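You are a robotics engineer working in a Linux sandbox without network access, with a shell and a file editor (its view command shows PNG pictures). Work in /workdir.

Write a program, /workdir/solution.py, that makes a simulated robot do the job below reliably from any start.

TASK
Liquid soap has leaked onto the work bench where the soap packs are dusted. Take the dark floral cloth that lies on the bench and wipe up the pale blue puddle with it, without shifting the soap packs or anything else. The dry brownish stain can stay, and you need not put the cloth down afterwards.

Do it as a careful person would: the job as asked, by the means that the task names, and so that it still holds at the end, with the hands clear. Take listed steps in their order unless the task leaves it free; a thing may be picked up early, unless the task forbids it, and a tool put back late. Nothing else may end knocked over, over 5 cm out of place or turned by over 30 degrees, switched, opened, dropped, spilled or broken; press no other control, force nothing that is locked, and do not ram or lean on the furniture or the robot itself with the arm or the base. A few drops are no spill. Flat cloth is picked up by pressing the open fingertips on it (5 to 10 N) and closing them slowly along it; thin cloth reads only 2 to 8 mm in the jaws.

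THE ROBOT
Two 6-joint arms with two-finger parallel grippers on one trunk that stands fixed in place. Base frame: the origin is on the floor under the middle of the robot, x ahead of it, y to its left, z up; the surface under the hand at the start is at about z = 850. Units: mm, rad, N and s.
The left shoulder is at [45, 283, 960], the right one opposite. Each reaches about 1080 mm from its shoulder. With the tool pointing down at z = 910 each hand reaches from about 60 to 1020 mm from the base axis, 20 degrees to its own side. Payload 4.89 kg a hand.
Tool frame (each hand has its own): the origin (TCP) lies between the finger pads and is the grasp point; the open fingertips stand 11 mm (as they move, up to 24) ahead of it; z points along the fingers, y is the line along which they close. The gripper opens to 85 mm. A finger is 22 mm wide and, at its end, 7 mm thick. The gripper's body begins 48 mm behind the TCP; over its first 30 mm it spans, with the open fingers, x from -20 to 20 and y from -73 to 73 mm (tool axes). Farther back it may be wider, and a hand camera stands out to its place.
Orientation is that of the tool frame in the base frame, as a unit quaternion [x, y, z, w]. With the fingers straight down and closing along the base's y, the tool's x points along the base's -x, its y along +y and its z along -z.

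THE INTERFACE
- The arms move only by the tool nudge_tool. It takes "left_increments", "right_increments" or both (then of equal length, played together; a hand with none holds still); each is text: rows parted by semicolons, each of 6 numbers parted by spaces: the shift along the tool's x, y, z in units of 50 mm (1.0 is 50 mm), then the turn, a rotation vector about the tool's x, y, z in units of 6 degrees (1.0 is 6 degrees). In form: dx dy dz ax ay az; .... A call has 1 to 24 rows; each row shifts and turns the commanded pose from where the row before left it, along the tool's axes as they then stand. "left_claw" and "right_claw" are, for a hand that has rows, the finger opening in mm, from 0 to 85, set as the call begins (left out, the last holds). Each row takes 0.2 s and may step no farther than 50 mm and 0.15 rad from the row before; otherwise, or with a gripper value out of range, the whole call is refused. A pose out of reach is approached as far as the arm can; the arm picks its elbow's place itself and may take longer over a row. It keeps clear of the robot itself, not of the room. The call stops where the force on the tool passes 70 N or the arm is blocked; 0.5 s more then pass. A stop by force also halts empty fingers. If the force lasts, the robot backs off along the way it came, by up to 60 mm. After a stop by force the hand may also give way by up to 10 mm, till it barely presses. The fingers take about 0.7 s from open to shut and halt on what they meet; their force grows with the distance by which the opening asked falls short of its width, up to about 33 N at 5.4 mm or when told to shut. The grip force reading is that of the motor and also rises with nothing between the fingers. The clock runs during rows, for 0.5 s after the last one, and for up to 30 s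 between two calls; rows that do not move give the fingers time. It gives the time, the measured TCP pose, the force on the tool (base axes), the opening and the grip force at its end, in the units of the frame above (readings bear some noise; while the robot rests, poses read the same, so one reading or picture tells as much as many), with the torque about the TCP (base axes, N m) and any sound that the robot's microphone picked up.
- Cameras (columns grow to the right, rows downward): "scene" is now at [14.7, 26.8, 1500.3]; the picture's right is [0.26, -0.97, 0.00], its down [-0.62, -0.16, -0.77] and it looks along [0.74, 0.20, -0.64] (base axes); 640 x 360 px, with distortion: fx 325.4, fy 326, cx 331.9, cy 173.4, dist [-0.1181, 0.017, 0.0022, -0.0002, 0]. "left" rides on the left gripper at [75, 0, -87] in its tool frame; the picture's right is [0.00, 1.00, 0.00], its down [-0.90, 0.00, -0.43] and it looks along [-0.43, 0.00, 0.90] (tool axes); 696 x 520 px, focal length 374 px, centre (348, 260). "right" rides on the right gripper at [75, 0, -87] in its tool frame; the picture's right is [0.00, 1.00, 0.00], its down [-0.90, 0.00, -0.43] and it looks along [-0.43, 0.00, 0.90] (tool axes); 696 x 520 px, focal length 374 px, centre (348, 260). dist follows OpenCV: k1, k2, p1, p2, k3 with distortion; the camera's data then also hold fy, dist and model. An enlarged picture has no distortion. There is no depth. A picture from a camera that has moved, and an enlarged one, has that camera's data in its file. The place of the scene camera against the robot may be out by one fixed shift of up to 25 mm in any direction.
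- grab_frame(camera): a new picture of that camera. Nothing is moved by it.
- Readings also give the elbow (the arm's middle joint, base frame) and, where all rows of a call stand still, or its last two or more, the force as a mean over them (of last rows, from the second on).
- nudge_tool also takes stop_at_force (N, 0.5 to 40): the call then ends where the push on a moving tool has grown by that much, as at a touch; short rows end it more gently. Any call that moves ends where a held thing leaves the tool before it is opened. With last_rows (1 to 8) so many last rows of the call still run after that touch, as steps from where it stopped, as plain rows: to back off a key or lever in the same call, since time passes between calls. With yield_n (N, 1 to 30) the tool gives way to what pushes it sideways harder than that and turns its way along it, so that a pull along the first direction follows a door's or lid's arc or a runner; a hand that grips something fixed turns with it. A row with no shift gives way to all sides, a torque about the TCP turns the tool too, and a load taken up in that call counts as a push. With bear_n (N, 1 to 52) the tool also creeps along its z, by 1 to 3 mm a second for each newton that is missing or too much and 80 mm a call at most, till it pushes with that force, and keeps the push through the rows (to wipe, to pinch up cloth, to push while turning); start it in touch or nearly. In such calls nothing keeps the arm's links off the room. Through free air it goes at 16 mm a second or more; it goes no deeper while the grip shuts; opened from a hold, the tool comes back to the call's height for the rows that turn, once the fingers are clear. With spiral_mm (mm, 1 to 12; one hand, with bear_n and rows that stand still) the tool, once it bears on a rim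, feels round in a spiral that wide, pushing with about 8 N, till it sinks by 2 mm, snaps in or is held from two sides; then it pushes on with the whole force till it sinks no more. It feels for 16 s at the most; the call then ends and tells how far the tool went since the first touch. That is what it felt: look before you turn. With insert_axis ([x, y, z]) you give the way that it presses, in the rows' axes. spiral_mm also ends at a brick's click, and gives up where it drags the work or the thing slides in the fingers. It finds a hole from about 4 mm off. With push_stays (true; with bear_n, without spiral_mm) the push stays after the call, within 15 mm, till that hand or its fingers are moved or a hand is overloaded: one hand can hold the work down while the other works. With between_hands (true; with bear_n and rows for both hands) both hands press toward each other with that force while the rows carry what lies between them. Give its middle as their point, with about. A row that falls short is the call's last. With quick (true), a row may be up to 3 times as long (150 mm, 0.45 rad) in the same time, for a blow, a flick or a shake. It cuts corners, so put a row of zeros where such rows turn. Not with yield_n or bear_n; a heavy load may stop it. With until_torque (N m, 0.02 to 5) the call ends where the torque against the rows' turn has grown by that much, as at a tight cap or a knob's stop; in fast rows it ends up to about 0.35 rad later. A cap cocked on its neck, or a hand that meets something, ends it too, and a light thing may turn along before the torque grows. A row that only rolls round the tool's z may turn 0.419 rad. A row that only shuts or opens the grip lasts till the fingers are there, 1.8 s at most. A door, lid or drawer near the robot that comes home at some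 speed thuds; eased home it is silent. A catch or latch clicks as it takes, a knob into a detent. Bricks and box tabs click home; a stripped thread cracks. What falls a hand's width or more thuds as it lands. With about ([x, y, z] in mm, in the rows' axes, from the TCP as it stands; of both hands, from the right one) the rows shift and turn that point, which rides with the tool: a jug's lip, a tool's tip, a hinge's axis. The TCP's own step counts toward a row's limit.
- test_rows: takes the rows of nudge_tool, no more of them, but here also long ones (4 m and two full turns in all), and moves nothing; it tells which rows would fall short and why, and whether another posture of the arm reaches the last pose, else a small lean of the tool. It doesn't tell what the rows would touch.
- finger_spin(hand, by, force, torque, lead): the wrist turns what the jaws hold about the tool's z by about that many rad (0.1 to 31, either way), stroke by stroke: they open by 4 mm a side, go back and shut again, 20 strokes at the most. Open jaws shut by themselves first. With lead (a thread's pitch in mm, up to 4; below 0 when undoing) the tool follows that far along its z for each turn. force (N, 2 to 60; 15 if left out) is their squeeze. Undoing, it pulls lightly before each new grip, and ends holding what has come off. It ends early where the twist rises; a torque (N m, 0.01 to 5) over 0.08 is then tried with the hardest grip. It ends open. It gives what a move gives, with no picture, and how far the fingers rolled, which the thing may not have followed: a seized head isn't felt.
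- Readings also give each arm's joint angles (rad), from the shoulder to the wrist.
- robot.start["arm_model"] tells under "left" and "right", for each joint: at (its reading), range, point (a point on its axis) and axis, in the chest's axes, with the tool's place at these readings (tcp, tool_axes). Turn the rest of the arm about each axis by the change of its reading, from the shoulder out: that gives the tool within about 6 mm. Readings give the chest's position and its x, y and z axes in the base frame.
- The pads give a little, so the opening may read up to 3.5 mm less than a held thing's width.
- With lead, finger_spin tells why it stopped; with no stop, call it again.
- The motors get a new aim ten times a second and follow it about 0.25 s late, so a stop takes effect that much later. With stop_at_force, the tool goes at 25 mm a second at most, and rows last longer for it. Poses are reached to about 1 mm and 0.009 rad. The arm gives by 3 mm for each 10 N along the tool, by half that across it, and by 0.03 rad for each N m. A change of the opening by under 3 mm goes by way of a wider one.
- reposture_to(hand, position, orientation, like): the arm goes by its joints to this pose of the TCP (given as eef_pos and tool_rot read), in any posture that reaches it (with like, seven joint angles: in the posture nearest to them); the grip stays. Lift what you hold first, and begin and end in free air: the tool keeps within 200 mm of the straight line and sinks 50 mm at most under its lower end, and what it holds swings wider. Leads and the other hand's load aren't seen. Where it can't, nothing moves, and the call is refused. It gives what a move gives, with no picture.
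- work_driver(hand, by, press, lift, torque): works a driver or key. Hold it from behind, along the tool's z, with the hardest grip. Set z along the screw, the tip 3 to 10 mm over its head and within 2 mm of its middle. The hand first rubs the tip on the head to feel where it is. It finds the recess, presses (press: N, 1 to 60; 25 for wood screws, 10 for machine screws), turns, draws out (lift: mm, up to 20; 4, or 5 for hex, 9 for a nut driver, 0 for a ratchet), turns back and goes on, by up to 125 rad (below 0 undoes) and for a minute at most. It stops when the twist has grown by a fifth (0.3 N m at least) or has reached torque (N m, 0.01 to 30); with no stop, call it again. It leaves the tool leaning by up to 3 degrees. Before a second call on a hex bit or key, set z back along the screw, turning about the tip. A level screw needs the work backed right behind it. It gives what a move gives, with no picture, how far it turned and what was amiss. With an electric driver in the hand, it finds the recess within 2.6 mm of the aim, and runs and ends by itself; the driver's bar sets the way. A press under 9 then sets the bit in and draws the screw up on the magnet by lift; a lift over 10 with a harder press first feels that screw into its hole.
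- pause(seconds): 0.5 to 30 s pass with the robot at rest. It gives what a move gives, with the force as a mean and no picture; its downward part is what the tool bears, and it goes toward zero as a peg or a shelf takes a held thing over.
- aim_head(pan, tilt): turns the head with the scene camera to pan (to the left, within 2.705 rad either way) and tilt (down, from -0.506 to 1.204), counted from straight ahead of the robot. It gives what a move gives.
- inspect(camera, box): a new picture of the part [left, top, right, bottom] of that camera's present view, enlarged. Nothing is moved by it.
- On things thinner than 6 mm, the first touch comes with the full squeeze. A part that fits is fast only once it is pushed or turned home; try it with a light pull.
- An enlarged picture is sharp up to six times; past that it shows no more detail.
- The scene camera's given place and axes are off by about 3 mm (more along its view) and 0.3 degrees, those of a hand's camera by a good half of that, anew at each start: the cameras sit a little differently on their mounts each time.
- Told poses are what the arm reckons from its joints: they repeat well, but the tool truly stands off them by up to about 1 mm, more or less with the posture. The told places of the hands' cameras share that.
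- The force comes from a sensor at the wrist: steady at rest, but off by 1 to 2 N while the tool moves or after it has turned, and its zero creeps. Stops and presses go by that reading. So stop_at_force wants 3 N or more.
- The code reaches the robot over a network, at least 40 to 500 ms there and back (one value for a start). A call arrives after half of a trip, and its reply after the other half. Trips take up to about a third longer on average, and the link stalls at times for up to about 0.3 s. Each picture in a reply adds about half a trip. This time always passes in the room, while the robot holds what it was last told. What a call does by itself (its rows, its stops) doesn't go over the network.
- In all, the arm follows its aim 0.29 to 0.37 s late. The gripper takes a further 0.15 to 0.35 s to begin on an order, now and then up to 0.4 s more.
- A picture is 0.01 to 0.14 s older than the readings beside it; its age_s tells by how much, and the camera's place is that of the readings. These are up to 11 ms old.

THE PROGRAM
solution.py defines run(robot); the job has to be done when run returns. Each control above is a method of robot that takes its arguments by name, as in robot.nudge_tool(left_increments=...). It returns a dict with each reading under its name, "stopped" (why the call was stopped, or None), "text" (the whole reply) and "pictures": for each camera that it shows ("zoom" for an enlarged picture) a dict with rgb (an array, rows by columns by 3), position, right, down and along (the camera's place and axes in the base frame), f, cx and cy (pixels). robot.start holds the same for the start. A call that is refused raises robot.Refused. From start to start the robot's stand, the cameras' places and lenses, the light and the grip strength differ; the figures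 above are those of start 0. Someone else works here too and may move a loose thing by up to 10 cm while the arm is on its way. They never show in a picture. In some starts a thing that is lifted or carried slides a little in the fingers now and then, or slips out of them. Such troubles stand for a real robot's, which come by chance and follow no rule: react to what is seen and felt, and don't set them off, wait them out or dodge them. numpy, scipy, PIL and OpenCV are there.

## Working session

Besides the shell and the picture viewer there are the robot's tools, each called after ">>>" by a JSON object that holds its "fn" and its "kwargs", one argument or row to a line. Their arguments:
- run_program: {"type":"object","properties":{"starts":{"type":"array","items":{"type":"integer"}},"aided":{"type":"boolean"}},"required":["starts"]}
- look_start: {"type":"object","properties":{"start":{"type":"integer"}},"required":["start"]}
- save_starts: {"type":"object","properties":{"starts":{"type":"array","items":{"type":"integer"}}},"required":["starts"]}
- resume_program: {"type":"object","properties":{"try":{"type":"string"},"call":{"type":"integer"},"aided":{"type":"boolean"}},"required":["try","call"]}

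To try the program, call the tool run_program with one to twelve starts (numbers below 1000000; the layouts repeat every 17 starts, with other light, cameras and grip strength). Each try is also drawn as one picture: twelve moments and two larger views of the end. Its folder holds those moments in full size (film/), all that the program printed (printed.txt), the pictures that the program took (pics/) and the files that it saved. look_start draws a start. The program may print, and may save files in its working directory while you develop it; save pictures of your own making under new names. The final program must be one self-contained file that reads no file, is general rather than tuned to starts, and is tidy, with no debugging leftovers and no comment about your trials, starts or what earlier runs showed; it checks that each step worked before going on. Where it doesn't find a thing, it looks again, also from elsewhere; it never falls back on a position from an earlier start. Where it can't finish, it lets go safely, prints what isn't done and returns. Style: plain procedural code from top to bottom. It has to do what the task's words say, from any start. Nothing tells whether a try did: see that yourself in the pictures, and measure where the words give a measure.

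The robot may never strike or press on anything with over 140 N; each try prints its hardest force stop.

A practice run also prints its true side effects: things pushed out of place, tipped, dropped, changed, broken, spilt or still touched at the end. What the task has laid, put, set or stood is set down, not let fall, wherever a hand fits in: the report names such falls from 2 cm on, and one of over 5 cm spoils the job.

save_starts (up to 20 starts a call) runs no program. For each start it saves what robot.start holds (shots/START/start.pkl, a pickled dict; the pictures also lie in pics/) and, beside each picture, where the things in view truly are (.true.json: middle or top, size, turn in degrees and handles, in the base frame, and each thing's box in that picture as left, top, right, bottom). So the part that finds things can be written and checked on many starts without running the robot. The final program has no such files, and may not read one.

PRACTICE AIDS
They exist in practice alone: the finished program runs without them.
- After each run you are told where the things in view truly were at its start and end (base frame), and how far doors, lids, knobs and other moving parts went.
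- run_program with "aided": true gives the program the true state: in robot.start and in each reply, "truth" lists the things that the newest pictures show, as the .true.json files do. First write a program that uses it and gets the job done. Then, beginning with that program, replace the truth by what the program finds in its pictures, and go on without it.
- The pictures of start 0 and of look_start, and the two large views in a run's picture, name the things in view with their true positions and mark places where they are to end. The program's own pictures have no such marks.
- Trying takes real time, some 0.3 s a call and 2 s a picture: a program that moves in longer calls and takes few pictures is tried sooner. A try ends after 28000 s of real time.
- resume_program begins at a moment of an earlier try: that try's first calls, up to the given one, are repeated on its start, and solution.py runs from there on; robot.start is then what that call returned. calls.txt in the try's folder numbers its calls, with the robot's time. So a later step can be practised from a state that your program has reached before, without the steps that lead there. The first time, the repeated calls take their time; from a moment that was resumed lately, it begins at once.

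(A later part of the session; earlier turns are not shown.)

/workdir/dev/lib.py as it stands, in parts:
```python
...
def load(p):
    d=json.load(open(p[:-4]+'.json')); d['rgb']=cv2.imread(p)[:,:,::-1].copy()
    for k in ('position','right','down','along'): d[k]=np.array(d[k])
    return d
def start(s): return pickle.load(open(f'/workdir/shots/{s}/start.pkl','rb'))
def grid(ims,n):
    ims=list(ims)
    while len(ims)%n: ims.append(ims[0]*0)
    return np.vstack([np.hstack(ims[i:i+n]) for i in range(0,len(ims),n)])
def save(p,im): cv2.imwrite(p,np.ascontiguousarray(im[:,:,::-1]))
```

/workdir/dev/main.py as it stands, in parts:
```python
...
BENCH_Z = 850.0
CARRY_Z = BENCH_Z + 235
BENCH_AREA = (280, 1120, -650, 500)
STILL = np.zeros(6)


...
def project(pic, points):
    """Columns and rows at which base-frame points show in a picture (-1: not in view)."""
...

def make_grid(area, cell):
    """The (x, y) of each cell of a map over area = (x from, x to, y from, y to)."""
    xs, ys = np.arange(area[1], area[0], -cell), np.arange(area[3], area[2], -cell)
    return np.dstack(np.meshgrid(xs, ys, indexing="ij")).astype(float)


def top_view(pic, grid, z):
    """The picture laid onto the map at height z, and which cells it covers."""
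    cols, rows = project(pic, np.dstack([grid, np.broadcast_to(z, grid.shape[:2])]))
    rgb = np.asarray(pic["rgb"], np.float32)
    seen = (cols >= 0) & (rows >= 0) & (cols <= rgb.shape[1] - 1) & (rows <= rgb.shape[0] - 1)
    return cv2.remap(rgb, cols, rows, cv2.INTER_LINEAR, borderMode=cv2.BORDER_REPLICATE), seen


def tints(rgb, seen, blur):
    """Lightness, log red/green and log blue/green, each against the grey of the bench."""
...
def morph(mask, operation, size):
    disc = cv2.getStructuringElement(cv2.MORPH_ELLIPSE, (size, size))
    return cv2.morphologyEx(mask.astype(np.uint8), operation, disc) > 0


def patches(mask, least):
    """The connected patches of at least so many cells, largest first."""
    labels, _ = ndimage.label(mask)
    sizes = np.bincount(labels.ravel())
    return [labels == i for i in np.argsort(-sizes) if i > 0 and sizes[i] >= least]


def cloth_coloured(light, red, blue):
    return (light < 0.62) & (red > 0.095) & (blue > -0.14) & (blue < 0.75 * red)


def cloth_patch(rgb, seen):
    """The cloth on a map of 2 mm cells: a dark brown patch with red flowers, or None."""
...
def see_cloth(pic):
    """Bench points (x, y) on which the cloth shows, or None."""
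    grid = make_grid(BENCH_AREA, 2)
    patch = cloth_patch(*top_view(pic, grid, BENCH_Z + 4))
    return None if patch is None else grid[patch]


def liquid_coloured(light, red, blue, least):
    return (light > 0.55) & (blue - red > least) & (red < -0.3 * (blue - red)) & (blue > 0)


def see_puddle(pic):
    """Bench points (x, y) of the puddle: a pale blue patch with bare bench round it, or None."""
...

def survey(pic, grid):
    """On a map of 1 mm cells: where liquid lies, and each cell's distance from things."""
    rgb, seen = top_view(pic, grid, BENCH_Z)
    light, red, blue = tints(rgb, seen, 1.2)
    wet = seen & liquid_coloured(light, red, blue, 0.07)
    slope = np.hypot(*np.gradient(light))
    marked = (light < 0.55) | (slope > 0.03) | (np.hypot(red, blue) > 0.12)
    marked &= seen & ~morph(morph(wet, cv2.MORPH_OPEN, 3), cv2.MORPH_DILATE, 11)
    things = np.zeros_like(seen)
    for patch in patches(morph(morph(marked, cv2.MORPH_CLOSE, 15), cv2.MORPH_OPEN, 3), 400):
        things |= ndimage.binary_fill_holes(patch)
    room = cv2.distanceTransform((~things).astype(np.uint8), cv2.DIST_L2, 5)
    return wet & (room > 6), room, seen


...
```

```bash
cd /workdir; for s in 12 13 14 15; do echo == $s; grep -E 'forc=|claw=0|grab_frame scene' runs/008_start$s/log.txt | cut -c1-90; ls runs/008_start$s/pics/*.png | xargs -n1 basename | tr '\n' ' '; done
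```

```text
== 12
[([865.0, 54.0, 854.0], 857.0)]   grab_frame scene
19.9 r forc=4 incr=17 [865.6, 53.6, 865.9] F [0.9, 0.6, 2.6] w 85.2 0.1 stopped in row 14 
27.6 r n=7 claw=0 incr=3 [863.5, 52.1, 878.1] F [0.3, -0.4, 7.5] w 6.0 10.6
[([746.0, -10.0, 870.0], 911.0)]   grab_frame scene
54.6 r forc=4 incr=18 [754.8, -7.4, 870.9] F [-0.6, -0.9, 0.9] w 85.2 0.0 stopped in row 1
60.0 r n=7 claw=0 incr=3 [754.4, -6.0, 884.8] F [-3.0, 0.7, 8.3] w 14.8 29.9
[([623.0, -62.0, 913.0], 936.0)]   grab_frame scene
84.6 r forc=4 incr=18 [636.2, -43.3, 924.7] F [-0.6, -0.1, 2.9] w 85.7 0.4 stopped in row 
89.6 r n=7 claw=0 incr=3 [636.7, -43.3, 937.8] F [1.4, 0.4, 6.8] w 13.9 29.1
000_left.png 000_right.png 000_scene.png 005_scene.png 007_right.png 010_right.png 012_right.png 026_scene.png 028_right.png 031_right.png 033_right.png 047_scene.png 049_right.png 051_right.png 054_right.png 063_right.png 064_right.png == 13
[([865.0, 4.0, 854.0], 857.0)]   grab_frame scene
20.1 r forc=4 incr=17 [864.8, 3.6, 866.7] F [0.6, -0.2, 1.6] w 85.1 0.8 stopped in row 14 
25.8 r n=7 claw=0 incr=3 [863.2, 2.5, 878.6] F [2.3, -0.3, 7.3] w 5.2 26.9
[([705.0, -114.0, 876.0], 915.0)]   grab_frame scene
52.1 r forc=4 incr=18 [705.4, -102.5, 869.5] F [-0.1, 0.5, 2.4] w 85.1 0.3 stopped in row 
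57.0 r n=7 claw=0 incr=3 [706.0, -103.6, 882.0] F [1.5, -1.1, 7.2] w 14.0 26.3
[([504.0, -240.0, 868.0], 922.0)]   grab_frame scene
79.9 r forc=4 incr=18 [525.0, -236.1, 871.5] F [0.0, -0.3, 2.2] w 85.1 0.4 stopped in row 
85.3 r n=7 claw=0 incr=3 [526.1, -236.6, 883.0] F [0.5, -2.5, 7.8] w 13.1 26.6
000_left.png 000_right.png 000_scene.png 005_scene.png 007_right.png 010_right.png 012_right.png 026_scene.png 028_right.png 031_right.png 033_right.png 046_scene.png 048_right.png 050_right.png 053_right.png 063_right.png 064_right.png == 14
[([865.0, 4.0, 854.0], 857.0)]   grab_frame scene
22.2 r forc=4 incr=18 [863.3, 4.3, 866.1] F [-0.4, -0.3, 1.5] w 85.3 0.6 stopped in row 15
27.9 r n=7 claw=0 incr=3 [862.2, 2.5, 878.4] F [1.7, 0.0, 7.8] w 4.3 41.8
[([640.0, -156.0, 888.0], 932.0)]   grab_frame scene
53.5 r forc=4 incr=18 [641.5, -135.5, 916.7] F [-0.1, -0.8, 1.5] w 85.3 0.2 stopped in row
58.9 r n=7 claw=0 incr=3 [641.9, -135.4, 929.9] F [1.3, 0.6, 6.5] w 8.1 33.4
[([787.0, -33.0, 868.0], 899.0)]   grab_frame scene
87.3 r forc=4 incr=17 [790.6, -23.7, 864.2] F [0.0, -0.3, 2.2] w 85.3 0.8 stopped in row 1
93.5 r n=7 claw=0 incr=3 [789.5, -22.9, 876.9] F [0.3, 2.4, 6.3] w 12.4 39.6
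000_left.png 000_right.png 000_scene.png 005_scene.png 007_right.png 010_right.png 012_right.png 026_scene.png 028_right.png 030_right.png 033_right.png 047_scene.png 049_right.png 052_right.png 054_right.png 064_right.png 065_right.png == 15
[([865.0, 4.0, 854.0], 857.0)]   grab_frame scene
18.3 r forc=4 incr=18 [866.3, 3.7, 866.1] F [0.7, 0.5, 1.2] w 85.1 1.0 stopped in row 15 (
23.5 r n=7 claw=0 incr=3 [865.0, 2.9, 878.3] F [2.0, 0.4, 7.4] w 4.9 32.7
[([587.0, -179.0, 890.0], 930.0)]   grab_frame scene
44.3 r forc=4 incr=18 [593.4, -173.3, 916.8] F [0.1, -0.1, 0.5] w 85.1 0.1 stopped in row 
48.9 r n=7 claw=0 incr=3 [593.3, -172.8, 930.2] F [1.5, 0.4, 6.3] w 8.7 18.5
[([446.0, -288.0, 864.0], 890.0)]   grab_frame scene
69.3 r forc=4 incr=18 [442.1, -286.0, 869.1] F [-0.1, -0.2, 2.4] w 85.1 0.8 stopped in row
74.1 r n=7 claw=0 incr=3 [442.9, -285.9, 881.2] F [0.4, 0.2, 6.8] w 12.9 32.4
000_left.png 000_right.png 000_scene.png 005_scene.png 007_right.png 010_right.png 012_right.png 026_scene.png 028_right.png 030_right.png 033_right.png 045_scene.png 047_right.png 049_right.png 052_right.png 061_right.png 062_right.png 
```

```bash
cd /workdir/dev; cat > e3.py <<'E'
from lib import *
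import main as M, time
from scipy import ndimage
def point_cloud(first, second):
    base = np.asarray(second["position"]) - np.asarray(first["position"])
    length=np.linalg.norm(base)
    right = base / length
    down = np.cross(first["along"], right); down /= np.linalg.norm(down)
    along = np.cross(right, down)
    f=first["f"]/2
    h,w=np.shape(first["rgb"])[:2]; h//=2; w//=2
    cols, rows = np.meshgrid(np.arange(w) - w/2, np.arange(h) - h/2)
    rays = along + (cols[..., None] * right + rows[..., None] * down) / f
    views=[]
    for pic in (first, second):
        u,v=M.project(pic, pic["position"] + 100*rays)
        views.append(cv2.remap(cv2.GaussianBlur(np.asarray(pic["rgb"],np.uint8),(0,0),0.8),u,v,cv2.INTER_LINEAR))
    sg=cv2.StereoSGBM_create(0,48,5,P1=400,P2=2400,disp12MaxDiff=1,uniquenessRatio=10,speckleWindowSize=60,speckleRange=1,mode=cv2.STEREO_SGBM_MODE_HH)
    d=sg.compute(*views)/16
    P=first["position"]+rays*(f*length/np.maximum(d,1))[...,None]
    return P,d>5,views[0]
pairs=[(12,7,10),(12,28,31),(12,49,51),(13,28,31),(13,48,50),(14,28,30),(14,49,52),(15,28,30)]
if __name__=='__main__':
  ims=[]
  for s,a,b in pairs:
    A,B=[load(f'../runs/008_start{s}/pics/{i:03d}_right.png') for i in (a,b)]
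    t=time.time();P,ok,im=point_cloud(A,B); print(time.time()-t)
    H=cv2.applyColorMap(np.clip((P[...,2]-840)*2.5,0,255).astype('u1'),cv2.COLORMAP_TURBO)[:,:,::-1]*ok[...,None]
    ims+= [im,H]
  save('t.png',grid(ims,4))
E
python3 e3.py | tail -1
```

```text
0.04501509666442871
```

View /workdir/dev/t.png

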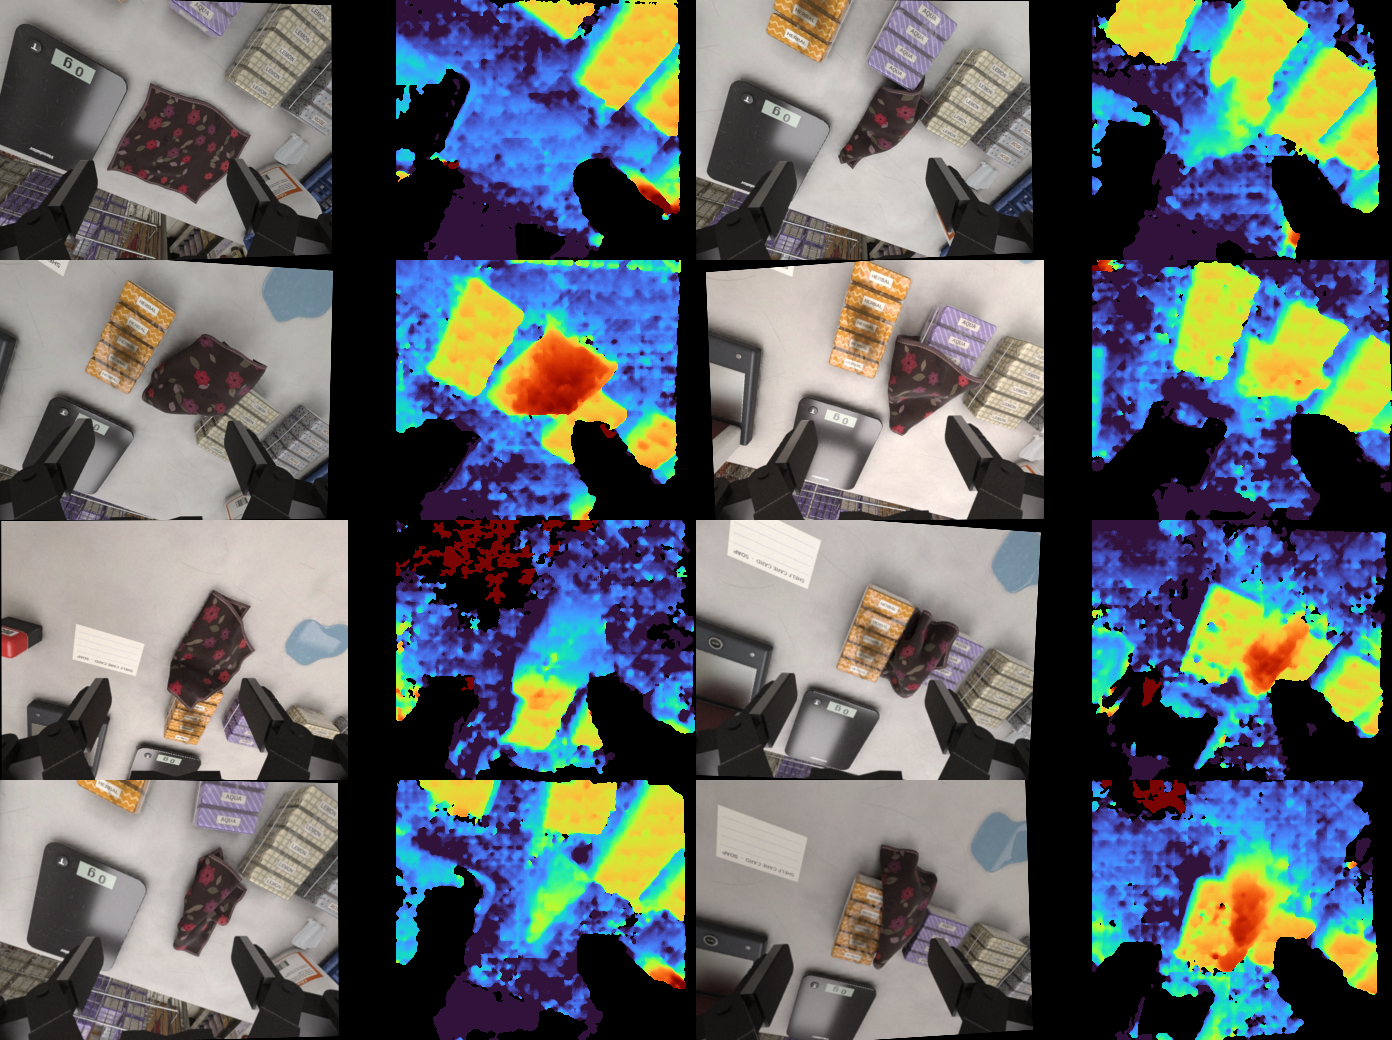

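```bash
cd /workdir; python3 - <<'E'
s=open('dev/main_v1.py').read()
head=s[:s.index('def survey(')]
head=head.replace('''BENCH_AREA = (280, 1120, -650, 500)
STILL = np.zeros(6)
''','''BENCH_AREA = (250, 1120, -650, 500)  # x from, x to, y from, y to
STILL = np.zeros(6)                  # a row that does not move
''')
body='''def survey(pic, grid, least):
    """On a map of 1 mm cells: wet patches of `least` mm2 or more, and the room to the next thing."""
    rgb, seen = top_view(pic, grid, BENCH_Z)
    light, red, blue = tints(rgb, seen, 1.2)
    bluish = ndimage.binary_fill_holes(seen & liquid_coloured(light, red, blue, 0.07))
    marked = (light < 0.55) | (np.hypot(*np.gradient(light)) > 0.03) | (np.hypot(red, blue) > 0.12)
    marked &= seen & ~morph(morph(bluish, cv2.MORPH_OPEN, 3), cv2.MORPH_DILATE, 11)
    things, wet = np.zeros_like(seen), np.zeros_like(seen)
    for patch in patches(morph(morph(marked, cv2.MORPH_CLOSE, 15), cv2.MORPH_OPEN, 3), 400):
        things |= ndimage.binary_fill_holes(patch)
    room = cv2.distanceTransform((~things).astype(np.uint8), cv2.DIST_L2, 5)
    for patch in patches(bluish & (room > 6), least):
        wet |= patch
    return wet, room


def stereo(first, second):
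    """From two pictures, the second taken farther right: a picture, its 3D points, which count."""
    base = np.asarray(second["position"]) - np.asarray(first["position"])
    right = base / np.linalg.norm(base)
    down = np.cross(first["along"], right)
    down /= np.linalg.norm(down)
    focal = first["f"] / 2
    height, width = np.array(np.shape(first["rgb"])[:2]) // 2
    cols, rows = np.meshgrid(np.arange(width) - width / 2, np.arange(height) - height / 2)
    rays = np.cross(right, down) + (cols[..., None] * right + rows[..., None] * down) / focal
    views = [cv2.remap(cv2.GaussianBlur(np.asarray(pic["rgb"], np.uint8), (0, 0), 0.8),
                       *project(pic, pic["position"] + 100 * rays), cv2.INTER_LINEAR)
             for pic in (first, second)]
    matcher = cv2.StereoSGBM_create(0, 48, 5, P1=400, P2=2400, disp12MaxDiff=1, uniquenessRatio=10,
                                    speckleWindowSize=60, speckleRange=1, mode=cv2.STEREO_SGBM_MODE_HH)
    disparity = matcher.compute(*views) / 16
    depth = focal * np.linalg.norm(base) / np.maximum(disparity, 1)
    points = first["position"] + rays * depth[..., None]
    on_bench = (points[..., 2] > BENCH_Z - 35) & (points[..., 2] < BENCH_Z + 120)
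    return views[0].astype(np.float32), points, on_bench


def cloth_has_moved(pic, cloth):
    """Whether bright bench now shows at many of the cloth's 3D points."""
    rgb = np.asarray(pic["rgb"], np.float32)
    light = cv2.GaussianBlur(rgb.mean(2), (0, 0), 6)
    cols, rows = project(pic, cloth)
    seen = in_view(pic, cols, rows)
    bright = light[rows[seen].astype(int), cols[seen].astype(int)] > 0.7 * np.percentile(light, 95)
    return not seen.any() or bright.mean() > 0.15


# ---------------------------------------------------------------- moving

def pointing_down(yaw=0.0, lean=0.0):
    """Tool orientation: fingers down, turned by yaw, their tips swung outward by lean."""
    return Rotation.from_euler("ZY", [yaw, np.pi - lean])


def play(robot, rows, hand="right", claw=None, **options):
    """Play rows in as few calls as can be; a call that is stopped is the last."""
    if claw is not None:
        options[hand + "_claw"] = claw
    for part in np.array_split(np.array(rows), (len(rows) + 23) // 24):
        options[hand + "_increments"] = "; ".join(" ".join(f"{v:.5f}" for v in row) for row in part)
        now = robot.nudge_tool(**options)
        if now["stopped"]:
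            break
    return now


def tcp(now, hand="right"):
    return np.array(now[hand + "_eef_pos"], float)


def move(robot, now, points, turn_to=None, step=35.0, hand="right", **options):
    """Go through the points in straight lines, step mm a row, turning on the last stretch."""
    at, facing = tcp(now, hand), Rotation.from_quat(now[hand + "_tool_rot"])
    rows = []
    for number, point in enumerate(np.array(points, float), 1):
        turn = np.zeros(3)
        if turn_to is not None and number == len(points):
            turn = (facing.inv() * turn_to).as_rotvec()
        count = int(np.ceil(max(1, np.linalg.norm(point - at) / step, np.linalg.norm(turn) / 0.12)))
        for _ in range(count):
            rows.append(np.r_[facing.inv().apply(point - at) / 50, np.degrees(turn) / 6] / count)
            facing = facing * Rotation.from_rotvec(turn / count)
        at = point
    return play(robot, rows, hand, **options)


def travel(robot, now, place, yaw=0.0, hand="right", **options):
    """Rise to the carrying height, then go over a place (x, y), fingers down."""
    at = tcp(now, hand)
    points = [(at[0], at[1], max(at[2], CARRY_Z)), (place[0], place[1], CARRY_Z)]
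    return move(robot, now, points, pointing_down(yaw), hand=hand, **options)


def arrived(now, place):
    """Whether the right hand got to a place (x, y) or point (x, y, z) without a stop."""
    return not now["stopped"] and np.linalg.norm(tcp(now)[:len(place)] - place) < 15


def bearing(robot, place):
    """Distance, heading and level unit vector from the right arm's base to a place."""
    way = np.asarray(place[:2]) - np.asarray(robot.start["arm_model"]["right"]["point"][0][:2])
    distance = np.linalg.norm(way)
    return distance, np.arctan2(way[1], way[0]), np.r_[way / distance, 0]


# ---------------------------------------------------------------- looking about

def picture(robot, camera):
    return robot.grab_frame(camera=camera)["pictures"][camera]


def search(robot, now, see):
    """Look for a thing with the head, at several aims, then with the right hand's camera."""
    found = see(picture(robot, "scene"))
    if found is not None:
        return now, found
    for pan, tilt in ((0.25, 0.65), (-0.3, 0.95), HEAD_AIM):
        now = robot.aim_head(pan=pan, tilt=tilt)
        if found is None:
            found = see(picture(robot, "scene"))
    for place in ((400, -300), (400, 0), (700, -30), (700, -230)):
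        if found is None:
            now = travel(robot, now, place)
            found = see(picture(robot, "right"))
    return now, found


def find_puddle(robot, now):
    """The puddle's points (or None), and the shift that corrects what the scene camera sees."""
    now, rough = search(robot, now, see_puddle)
    if rough is None:
        return now, None, None
    for aside in ((-30, 0), (-70, -90), (0, 90)):
        now = travel(robot, now, rough.mean(0) + aside)
        close = see_puddle(picture(robot, "right"))
        if close is not None and 0.75 < len(close) / len(rough) < 1.33:
            offset = close.mean(0) - rough.mean(0)
            if np.linalg.norm(offset) < 70:
                return now, close, offset
    return now, rough, np.zeros(2)


def enlarged(robot, grid):
    """An enlarged scene picture of the part of the bench that a map covers."""
    whole = picture(robot, "scene")
    cols, rows = project(whole, np.dstack([grid, np.full(grid.shape[:2], BENCH_Z)]))
    height, width = np.shape(whole["rgb"])[:2]
    box = np.clip([cols.min() - 2, rows.min() - 2, cols.max() + 3, rows.max() + 3], 0, [width, height] * 2)
    return robot.inspect(camera="scene", box=[int(v) for v in box])["pictures"]["zoom"]


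def signs_of_cloth(robot, now):
    """How many of two signs of a held cloth there are: jaws kept apart, cloth seen at their tips."""
    if now["right_grip_width"] > THICKEST_WAD:
        return 0
    rgb = np.asarray(picture(robot, "right")["rgb"], np.float32)
    mask = cloth_coloured(*tints(rgb, np.ones(rgb.shape[:2], bool), 3.0))
    return int(now["right_grip_width"] > 0.8) + int(mask[220:330, 300:396].mean() > 0.15)


# ---------------------------------------------------------------- taking the cloth

def closing_yaw(robot, place):
    """Jaws square to the bench; far out, square to the arm, so that the tool can lean outward."""
    distance, heading, _ = bearing(robot, place)
    return heading if distance > 840 else 0.0


def measure_cloth(robot, now, place):
    """Look at a place from two sides. Gives the 3D points of the cloth (or None) and of the rest."""
    distance, _, out = bearing(robot, place)
    yaw = closing_yaw(robot, place)
    view = place - out[:2] * max(100, distance - 815)
    pair = []
    for side in (-30, 0):
        stand = view + side * np.array([-np.sin(yaw), np.cos(yaw)])
        now = travel(robot, now, stand, yaw)
        if not arrived(now, stand):
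            return now, None, None
        pair.append(picture(robot, "right"))
    rgb, points, on_bench = stereo(*pair)
    patch = cloth_patch(rgb, morph(on_bench, cv2.MORPH_CLOSE, 15))
    if patch is None:
        return now, None, None
    inside = morph(patch, cv2.MORPH_ERODE, 5) & on_bench
    return now, points[inside] if inside.sum() > 200 else None, points[on_bench & ~patch]


def choose_spot(cloth, others, yaw, missed):
    """A spot near the cloth's middle, with cloth between the jaws and no tall thing under them."""
    middle = (np.percentile(cloth, 5, axis=0) + np.percentile(cloth, 95, axis=0)) / 2
    axes = Rotation.from_euler("z", yaw).as_matrix()[:, :2]
    tall = others[others[:, 2] > BENCH_Z + 35]
    cloth_at, tall_at = cloth @ axes, tall @ axes
    best, best_score = middle, -np.inf
    for spot in [middle, *cloth[::len(cloth) // 150]]:
        between = cloth[(np.abs(cloth_at - spot @ axes) < (12, 22)).all(1), 2]
        if len(between) < 40:
            continue
        under = tall[(np.abs(tall_at - spot @ axes) < (18, 60)).all(1), 2]
        top = np.percentile(between, 75)
        score = min(len(between), 200) / 10 - 0.25 * np.linalg.norm((spot - middle)[:2])
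        if len(under) > 25:
            score += min(top - np.percentile(under, 75), 25) - 30
        score -= 10 * sum(np.linalg.norm((spot - miss)[:2]) < 20 for miss in missed)
        if score > best_score:
            best, best_score = np.r_[spot[:2], top], score
    return best


def pinch(robot, now, press):
    """Shut the open fingers from a touch: pressing on the cloth, or just clear of what is under it."""
    if press:
        now = play(robot, [STILL] * 2, bear_n=press)
        return play(robot, [STILL] * 3, claw=0, bear_n=press)
    touch = tcp(now)
    for rise, opening in ((6, 70), (10, 50), (14, 0)):  # the tips advance as the jaws shut
        now = move(robot, now, [touch + (0, 0, rise)])
        now = play(robot, [STILL] * 3, claw=opening)
    return now


def take_cloth(robot, now, missed):
    """One try at finding, pinching and lifting the cloth. Spots that give no hold go into missed."""
    now, rough = search(robot, now, see_cloth)
    if rough is None:
        return now
    now, cloth, others = measure_cloth(robot, now, rough.mean(0))
    if cloth is None:
        return now
    yaw = closing_yaw(robot, cloth.mean(0))
    spot = choose_spot(cloth, others, yaw, missed)
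    distance, _, out = bearing(robot, spot)
    facing = pointing_down(yaw, np.interp(distance, [800, 985], [0, 0.4]))
    along = facing.apply([0, 0, 1])
    aim = np.r_[spot[:2], max(spot[2], BENCH_Z) + 12] - out * max(0, distance - 985)

    over = aim - 130 * along
    now = move(robot, now, [over], facing)
    if not arrived(now, over) or cloth_has_moved(picture(robot, "right"), cloth):
        return now
    now = move(robot, now, [aim - 35 * along], facing)
    if now["stopped"]:
        return now
    now = move(robot, now, [aim + (aim[2] - BENCH_Z + 15) * along], step=5, stop_at_force=4)

    # Fingertips pressed on a loose thing would drag it along as they shut.
    on_a_thing = tcp(now)[2] > BENCH_Z + 40
    now = pinch(robot, now, press=7 if not on_a_thing else 5 if len(missed) > 1 else 0)
    if not 0.8 < now["right_grip_width"] < THICKEST_WAD:
        missed.append(spot)
        now = move(robot, now, [tcp(now) - 3 * along])
        now = play(robot, [STILL] * 3, claw=min(85, now["right_grip_width"] + 25))
    top = np.r_[tcp(now)[:2], CARRY_Z] - out * np.clip(distance - 860, 0, 100)
    return move(robot, now, [tcp(now) - 40 * along, top], step=20)


# ---------------------------------------------------------------- wiping

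def clear_place(x, y, grid, room, margin):
    """The place drawn back toward the robot till it is margin mm from any thing, or None."""
    column = np.argmin(np.abs(grid[0, :, 1] - y))
    xs = grid[:, 0, 0]
    free = xs[(room[:, column] >= margin) & (xs <= max(x, xs.min()))]
    return (free.max(), y) if len(free) else None


def plan_strokes(wet_points, way, grid, room):
    """Strokes to and fro over the wet points, the first along way * y: middle, far and near edge."""
    low, high = wet_points.min(0), wet_points.max(0)
    lanes = [(low[0] + high[0]) / 2]
    if high[0] - low[0] > 40:
        lanes += [high[0] - 10, low[0] + 10]
    strokes = []
    for number, x in enumerate(lanes):
        # The first stroke is slow, so that the cloth soaks the liquid up rather than shoves it.
        ys = np.arange(low[1] - 60, high[1] + 65, 8 if number else 5)[::way * (-1) ** number]
        places = [clear_place(x, y, grid, room, 50) for y in ys]
        strokes.append([place for place in places if place is not None])
    return [stroke for stroke in strokes if stroke]


def touch_down(robot, now, place, way):
    """Lower the cloth along way * y, so that it folds under the fingertips. Tells if they touch."""
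    x, y = place
    now = travel(robot, now, (x, y - 50 * way))
    if not arrived(now, (x, y - 50 * way)):
        return now, False
    now = move(robot, now, [(x, y - 50 * way, BENCH_Z + 145), (x, y, BENCH_Z + 65)], step=15)
    if not arrived(now, place):
        return now, False
    now = move(robot, now, [(x, y, BENCH_Z)], step=4, stop_at_force=4)
    return now, bool(now["stopped"])


def wipe(robot, now, strokes, way):
    """Press the cloth along the strokes, resting at each end. Tells if all of them were made."""
    now, touching = touch_down(robot, now, strokes[0][0], way)
    for stroke in strokes:
        if not touching or now["right_grip_width"] < 0.8:
            return now, False
        points = [(x, y, tcp(now)[2]) for x, y in stroke + stroke[-1:] * 4]
        now = move(robot, now, points, step=9, bear_n=6)
        touching = arrived(now, stroke[-1])
    return now, touching


def lay_down(robot, now, place):
    """Lay what the hand holds on the bench and draw the open hand up; it opens only in touch."""
    now, touching = touch_down(robot, now, place, 1)
    if touching:
        now = move(robot, now, [tcp(now) + (0, 0, 4)])
        now = play(robot, [STILL] * 3, claw=70)
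        now = move(robot, now, [tcp(now) + (0, 0, 70)], step=10)
    return travel(robot, now, place)


# ---------------------------------------------------------------- the job

def run(robot):
    # Clear the head's view of the bench, and the right arm's way.
    now = robot.aim_head(pan=HEAD_AIM[0], tilt=HEAD_AIM[1])
    now = travel(robot, now, (420, 430), hand="left")
    now = travel(robot, now, (430, -350))

    now, puddle, offset = find_puddle(robot, now)
    if puddle is None:
        print("Not done: no pale blue puddle was found, so nothing was wiped.")
        return
    low, middle, high = puddle.min(0), puddle.mean(0), puddle.max(0)
    grid = make_grid((low[0] - 80, high[0] + 120, low[1] - 160, high[1] + 210), 1)
    rest = (middle[0] - 10, low[1] - 220)
    aside = (middle[0] - 10, low[1] - 130)

    unwiped, missed = puddle, []
    for _ in range(16):
        # Have the cloth in the hand. In doubt, open the jaws only down on the bench.
        now = travel(robot, now, rest)
        signs = signs_of_cloth(robot, now)
        if signs == 1:
            now = lay_down(robot, now, aside)
            continue
        if signs == 0:
            now = take_cloth(robot, play(robot, [STILL], claw=85), missed)
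            continue
        missed = []

        # Wipe what is still wet, from the outside toward the puddle's middle.
        wet, room = survey(enlarged(robot, grid - offset), grid - offset, 10)
        aside = clear_place(*aside, grid, room, 90) or aside
        wet_points = np.vstack([unwiped, grid[wet]])
        if len(wet_points):
            way = -1 if wet_points[:, 1].min() > middle[1] else 1
            strokes = plan_strokes(wet_points, way, grid, room)
            if not strokes:
                break
            now, finished = wipe(robot, now, strokes, way)
            if finished:
                unwiped = np.empty((0, 2))
            continue

        # The head sees no more liquid: lay the cloth aside and check from close by.
        now = lay_down(robot, now, aside)
        if now["right_grip_width"] < THICKEST_WAD:
            continue
        now = travel(robot, now, middle + (-40, 25))
        unwiped = grid[survey(picture(robot, "right"), grid, 60)[0]]
        if not len(unwiped):
            print("Done: the puddle is wiped up.")
            return

    if now["right_grip_width"] < THICKEST_WAD:
        now = lay_down(robot, now, aside)
    travel(robot, now, rest)
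    print("Not done: the puddle was not wiped over." if unwiped is puddle
          else "Not done: the bench was wiped, but was not seen to be free of soap.")
'''
head=head.replace('''STILL = np.zeros(6) ''','''HEAD_AIM = (0.0, 0.8)                # pan, tilt
THICKEST_WAD = 32                    # jaws that stay wider than this hold no mere cloth
STILL = np.zeros(6) ''')
head=head.replace('''def make_grid(''','''def in_view(pic, cols, rows):
    height, width = np.shape(pic["rgb"])[:2]
    return (cols >= 0) & (rows >= 0) & (cols <= width - 1) & (rows <= height - 1)


def make_grid(''')
head=head.replace('''    cols, rows = project(pic, np.dstack([grid, np.broadcast_to(z, grid.shape[:2])]))
    rgb = np.asarray(pic["rgb"], np.float32)
    seen = (cols >= 0) & (rows >= 0) & (cols <= rgb.shape[1] - 1) & (rows <= rgb.shape[0] - 1)
    return cv2.remap(rgb, cols, rows, cv2.INTER_LINEAR, borderMode=cv2.BORDER_REPLICATE), seen
''','''    cols, rows = project(pic, np.dstack([grid, np.full(grid.shape[:2], z)]))
    rgb = cv2.remap(np.asarray(pic["rgb"], np.float32), cols, rows, cv2.INTER_LINEAR,
                    borderMode=cv2.BORDER_REPLICATE)
    return rgb, in_view(pic, cols, rows)
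''')
open('dev/main.py','w').write(head+body)
E
cd dev; cat > e4.py <<'E'
from lib import *
import main as M, time, glob
pairs=[(12,7,10,12),(13,7,10,12),(14,7,10,12),(15,7,10,12),(12,28,31,33),(12,49,51,54),(13,28,31,33),(13,48,50,53),(14,28,30,33),(14,49,52,54),(15,28,30,33),(15,47,49,52)]
ims=[]
for s,a,b,c in pairs:
    A,B,C=[load(f'../runs/008_start{s}/pics/{i:03d}_right.png') for i in (a,b,c)]
    t=time.time()
    rgb,points,ob=M.stereo(A,B); patch=M.cloth_patch(rgb,M.morph(ob,cv2.MORPH_CLOSE,15))
    ins=M.morph(patch,cv2.MORPH_ERODE,5)&ob; cl=points[ins]; ot=points[ob&~patch]
    yaw=0.48 if a==7 else 0
    sp=M.choose_spot(cl,ot,yaw,[])
    print(s,a,len(cl),sp.round(),round(time.time()-t,2),'moved',[int(M.cloth_has_moved(C,cl+d)) for d in ([0,0,0],[20,0,0],[-20,0,0],[0,20,0],[40,0,0],[-40,0,0],[0,40,0],[0,-40,0],[-90,0,0],[90,0,0],[0,-90,0])])
    im=rgb.astype('u1').copy()
    cv2.drawContours(im,cv2.findContours(patch.astype('u1'),0,1)[0],-1,(0,255,0),1)
    d=np.array([-np.sin(yaw),np.cos(yaw),0])*42
    u,v=M.project(A,np.array([sp-d,sp+d])); cv2.line(im,(int(u[0]/2),int(v[0]/2)),(int(u[1]/2),int(v[1]/2)),(255,255,0),2)
    ims.append(im)
save('t.png',grid(ims,4))
# false positives of the cloth finder with the cloth painted out
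n=0
for s in range(37):
    p=start(s)['pictures']['scene']; p['rgb']=p['rgb'].copy()
    l,t,r,b=[t for t in json.load(open(f'../shots/{s}/pics/000_scene.true.json'))['things'] if 'cloth' in t['name']][0]['box']
    p['rgb'][max(t-12,0):b+12,l-12:r+12]=170
    c=M.see_cloth(p)
    if c is not None: print('FP cloth',s,c.mean(0),len(c))
    q=M.see_puddle(p); u,v=M.project(p,np.c_[q,np.full(len(q),850)]); p['rgb'][int(v.min())-3:int(v.max())+4,int(u.min())-3:int(u.max())+4]=p['rgb'][int(v.max())+8,int(u.min())]
    q=M.see_puddle(p)
    if q is not None: print('FP puddle',s,q.mean(0),len(q))
E
python3 e4.py
```

```text
12 7 8653 [862.  49. 857.] 0.26 moved [0, 0, 0, 0, 0, 0, 0, 0, 1, 1, 0]
13 7 9360 [861.   0. 856.] 0.38 moved [0, 0, 0, 0, 0, 0, 0, 0, 1, 1, 0]
14 7 9241 [859.   1. 852.] 0.21 moved [0, 0, 0, 0, 0, 0, 0, 0, 1, 1, 0]
15 7 9680 [859.  -2. 863.] 0.18 moved [0, 0, 0, 0, 0, 0, 0, 0, 1, 1, 0]
12 28 2927 [748. -13. 891.] 0.21 moved [0, 0, 0, 0, 1, 0, 1, 1, 0, 1, 1]
12 49 5694 [616. -66. 936.] 0.2 moved [0, 0, 0, 0, 1, 1, 1, 0, 1, 1, 0]
13 28 4330 [ 709. -114.  898.] 0.21 moved [0, 0, 0, 0, 0, 0, 1, 1, 1, 1, 1]
13 48 5182 [ 496. -237.  873.] 0.15 moved [0, 0, 0, 0, 0, 0, 1, 1, 1, 1, 1]
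14 28 2951 [ 623. -159.  933.] 0.18 moved [0, 0, 0, 0, 1, 1, 1, 0, 1, 1, 1]
14 49 3340 [783. -29. 893.] 0.19 moved [0, 0, 0, 0, 1, 0, 1, 1, 0, 1, 1]
15 28 3653 [ 533. -208.  914.] 0.18 moved [0, 0, 0, 0, 0, 1, 1, 1, 1, 1, 1]
15 47 4631 [ 428. -287.  889.] 0.25 moved [0, 0, 0, 0, 1, 1, 1, 1, 1, 1, 1]
FP cloth 6 [1031.46433958 -559.72850679] 4641
FP cloth 31 [ 947.88261851 -476.81565087] 1329
```

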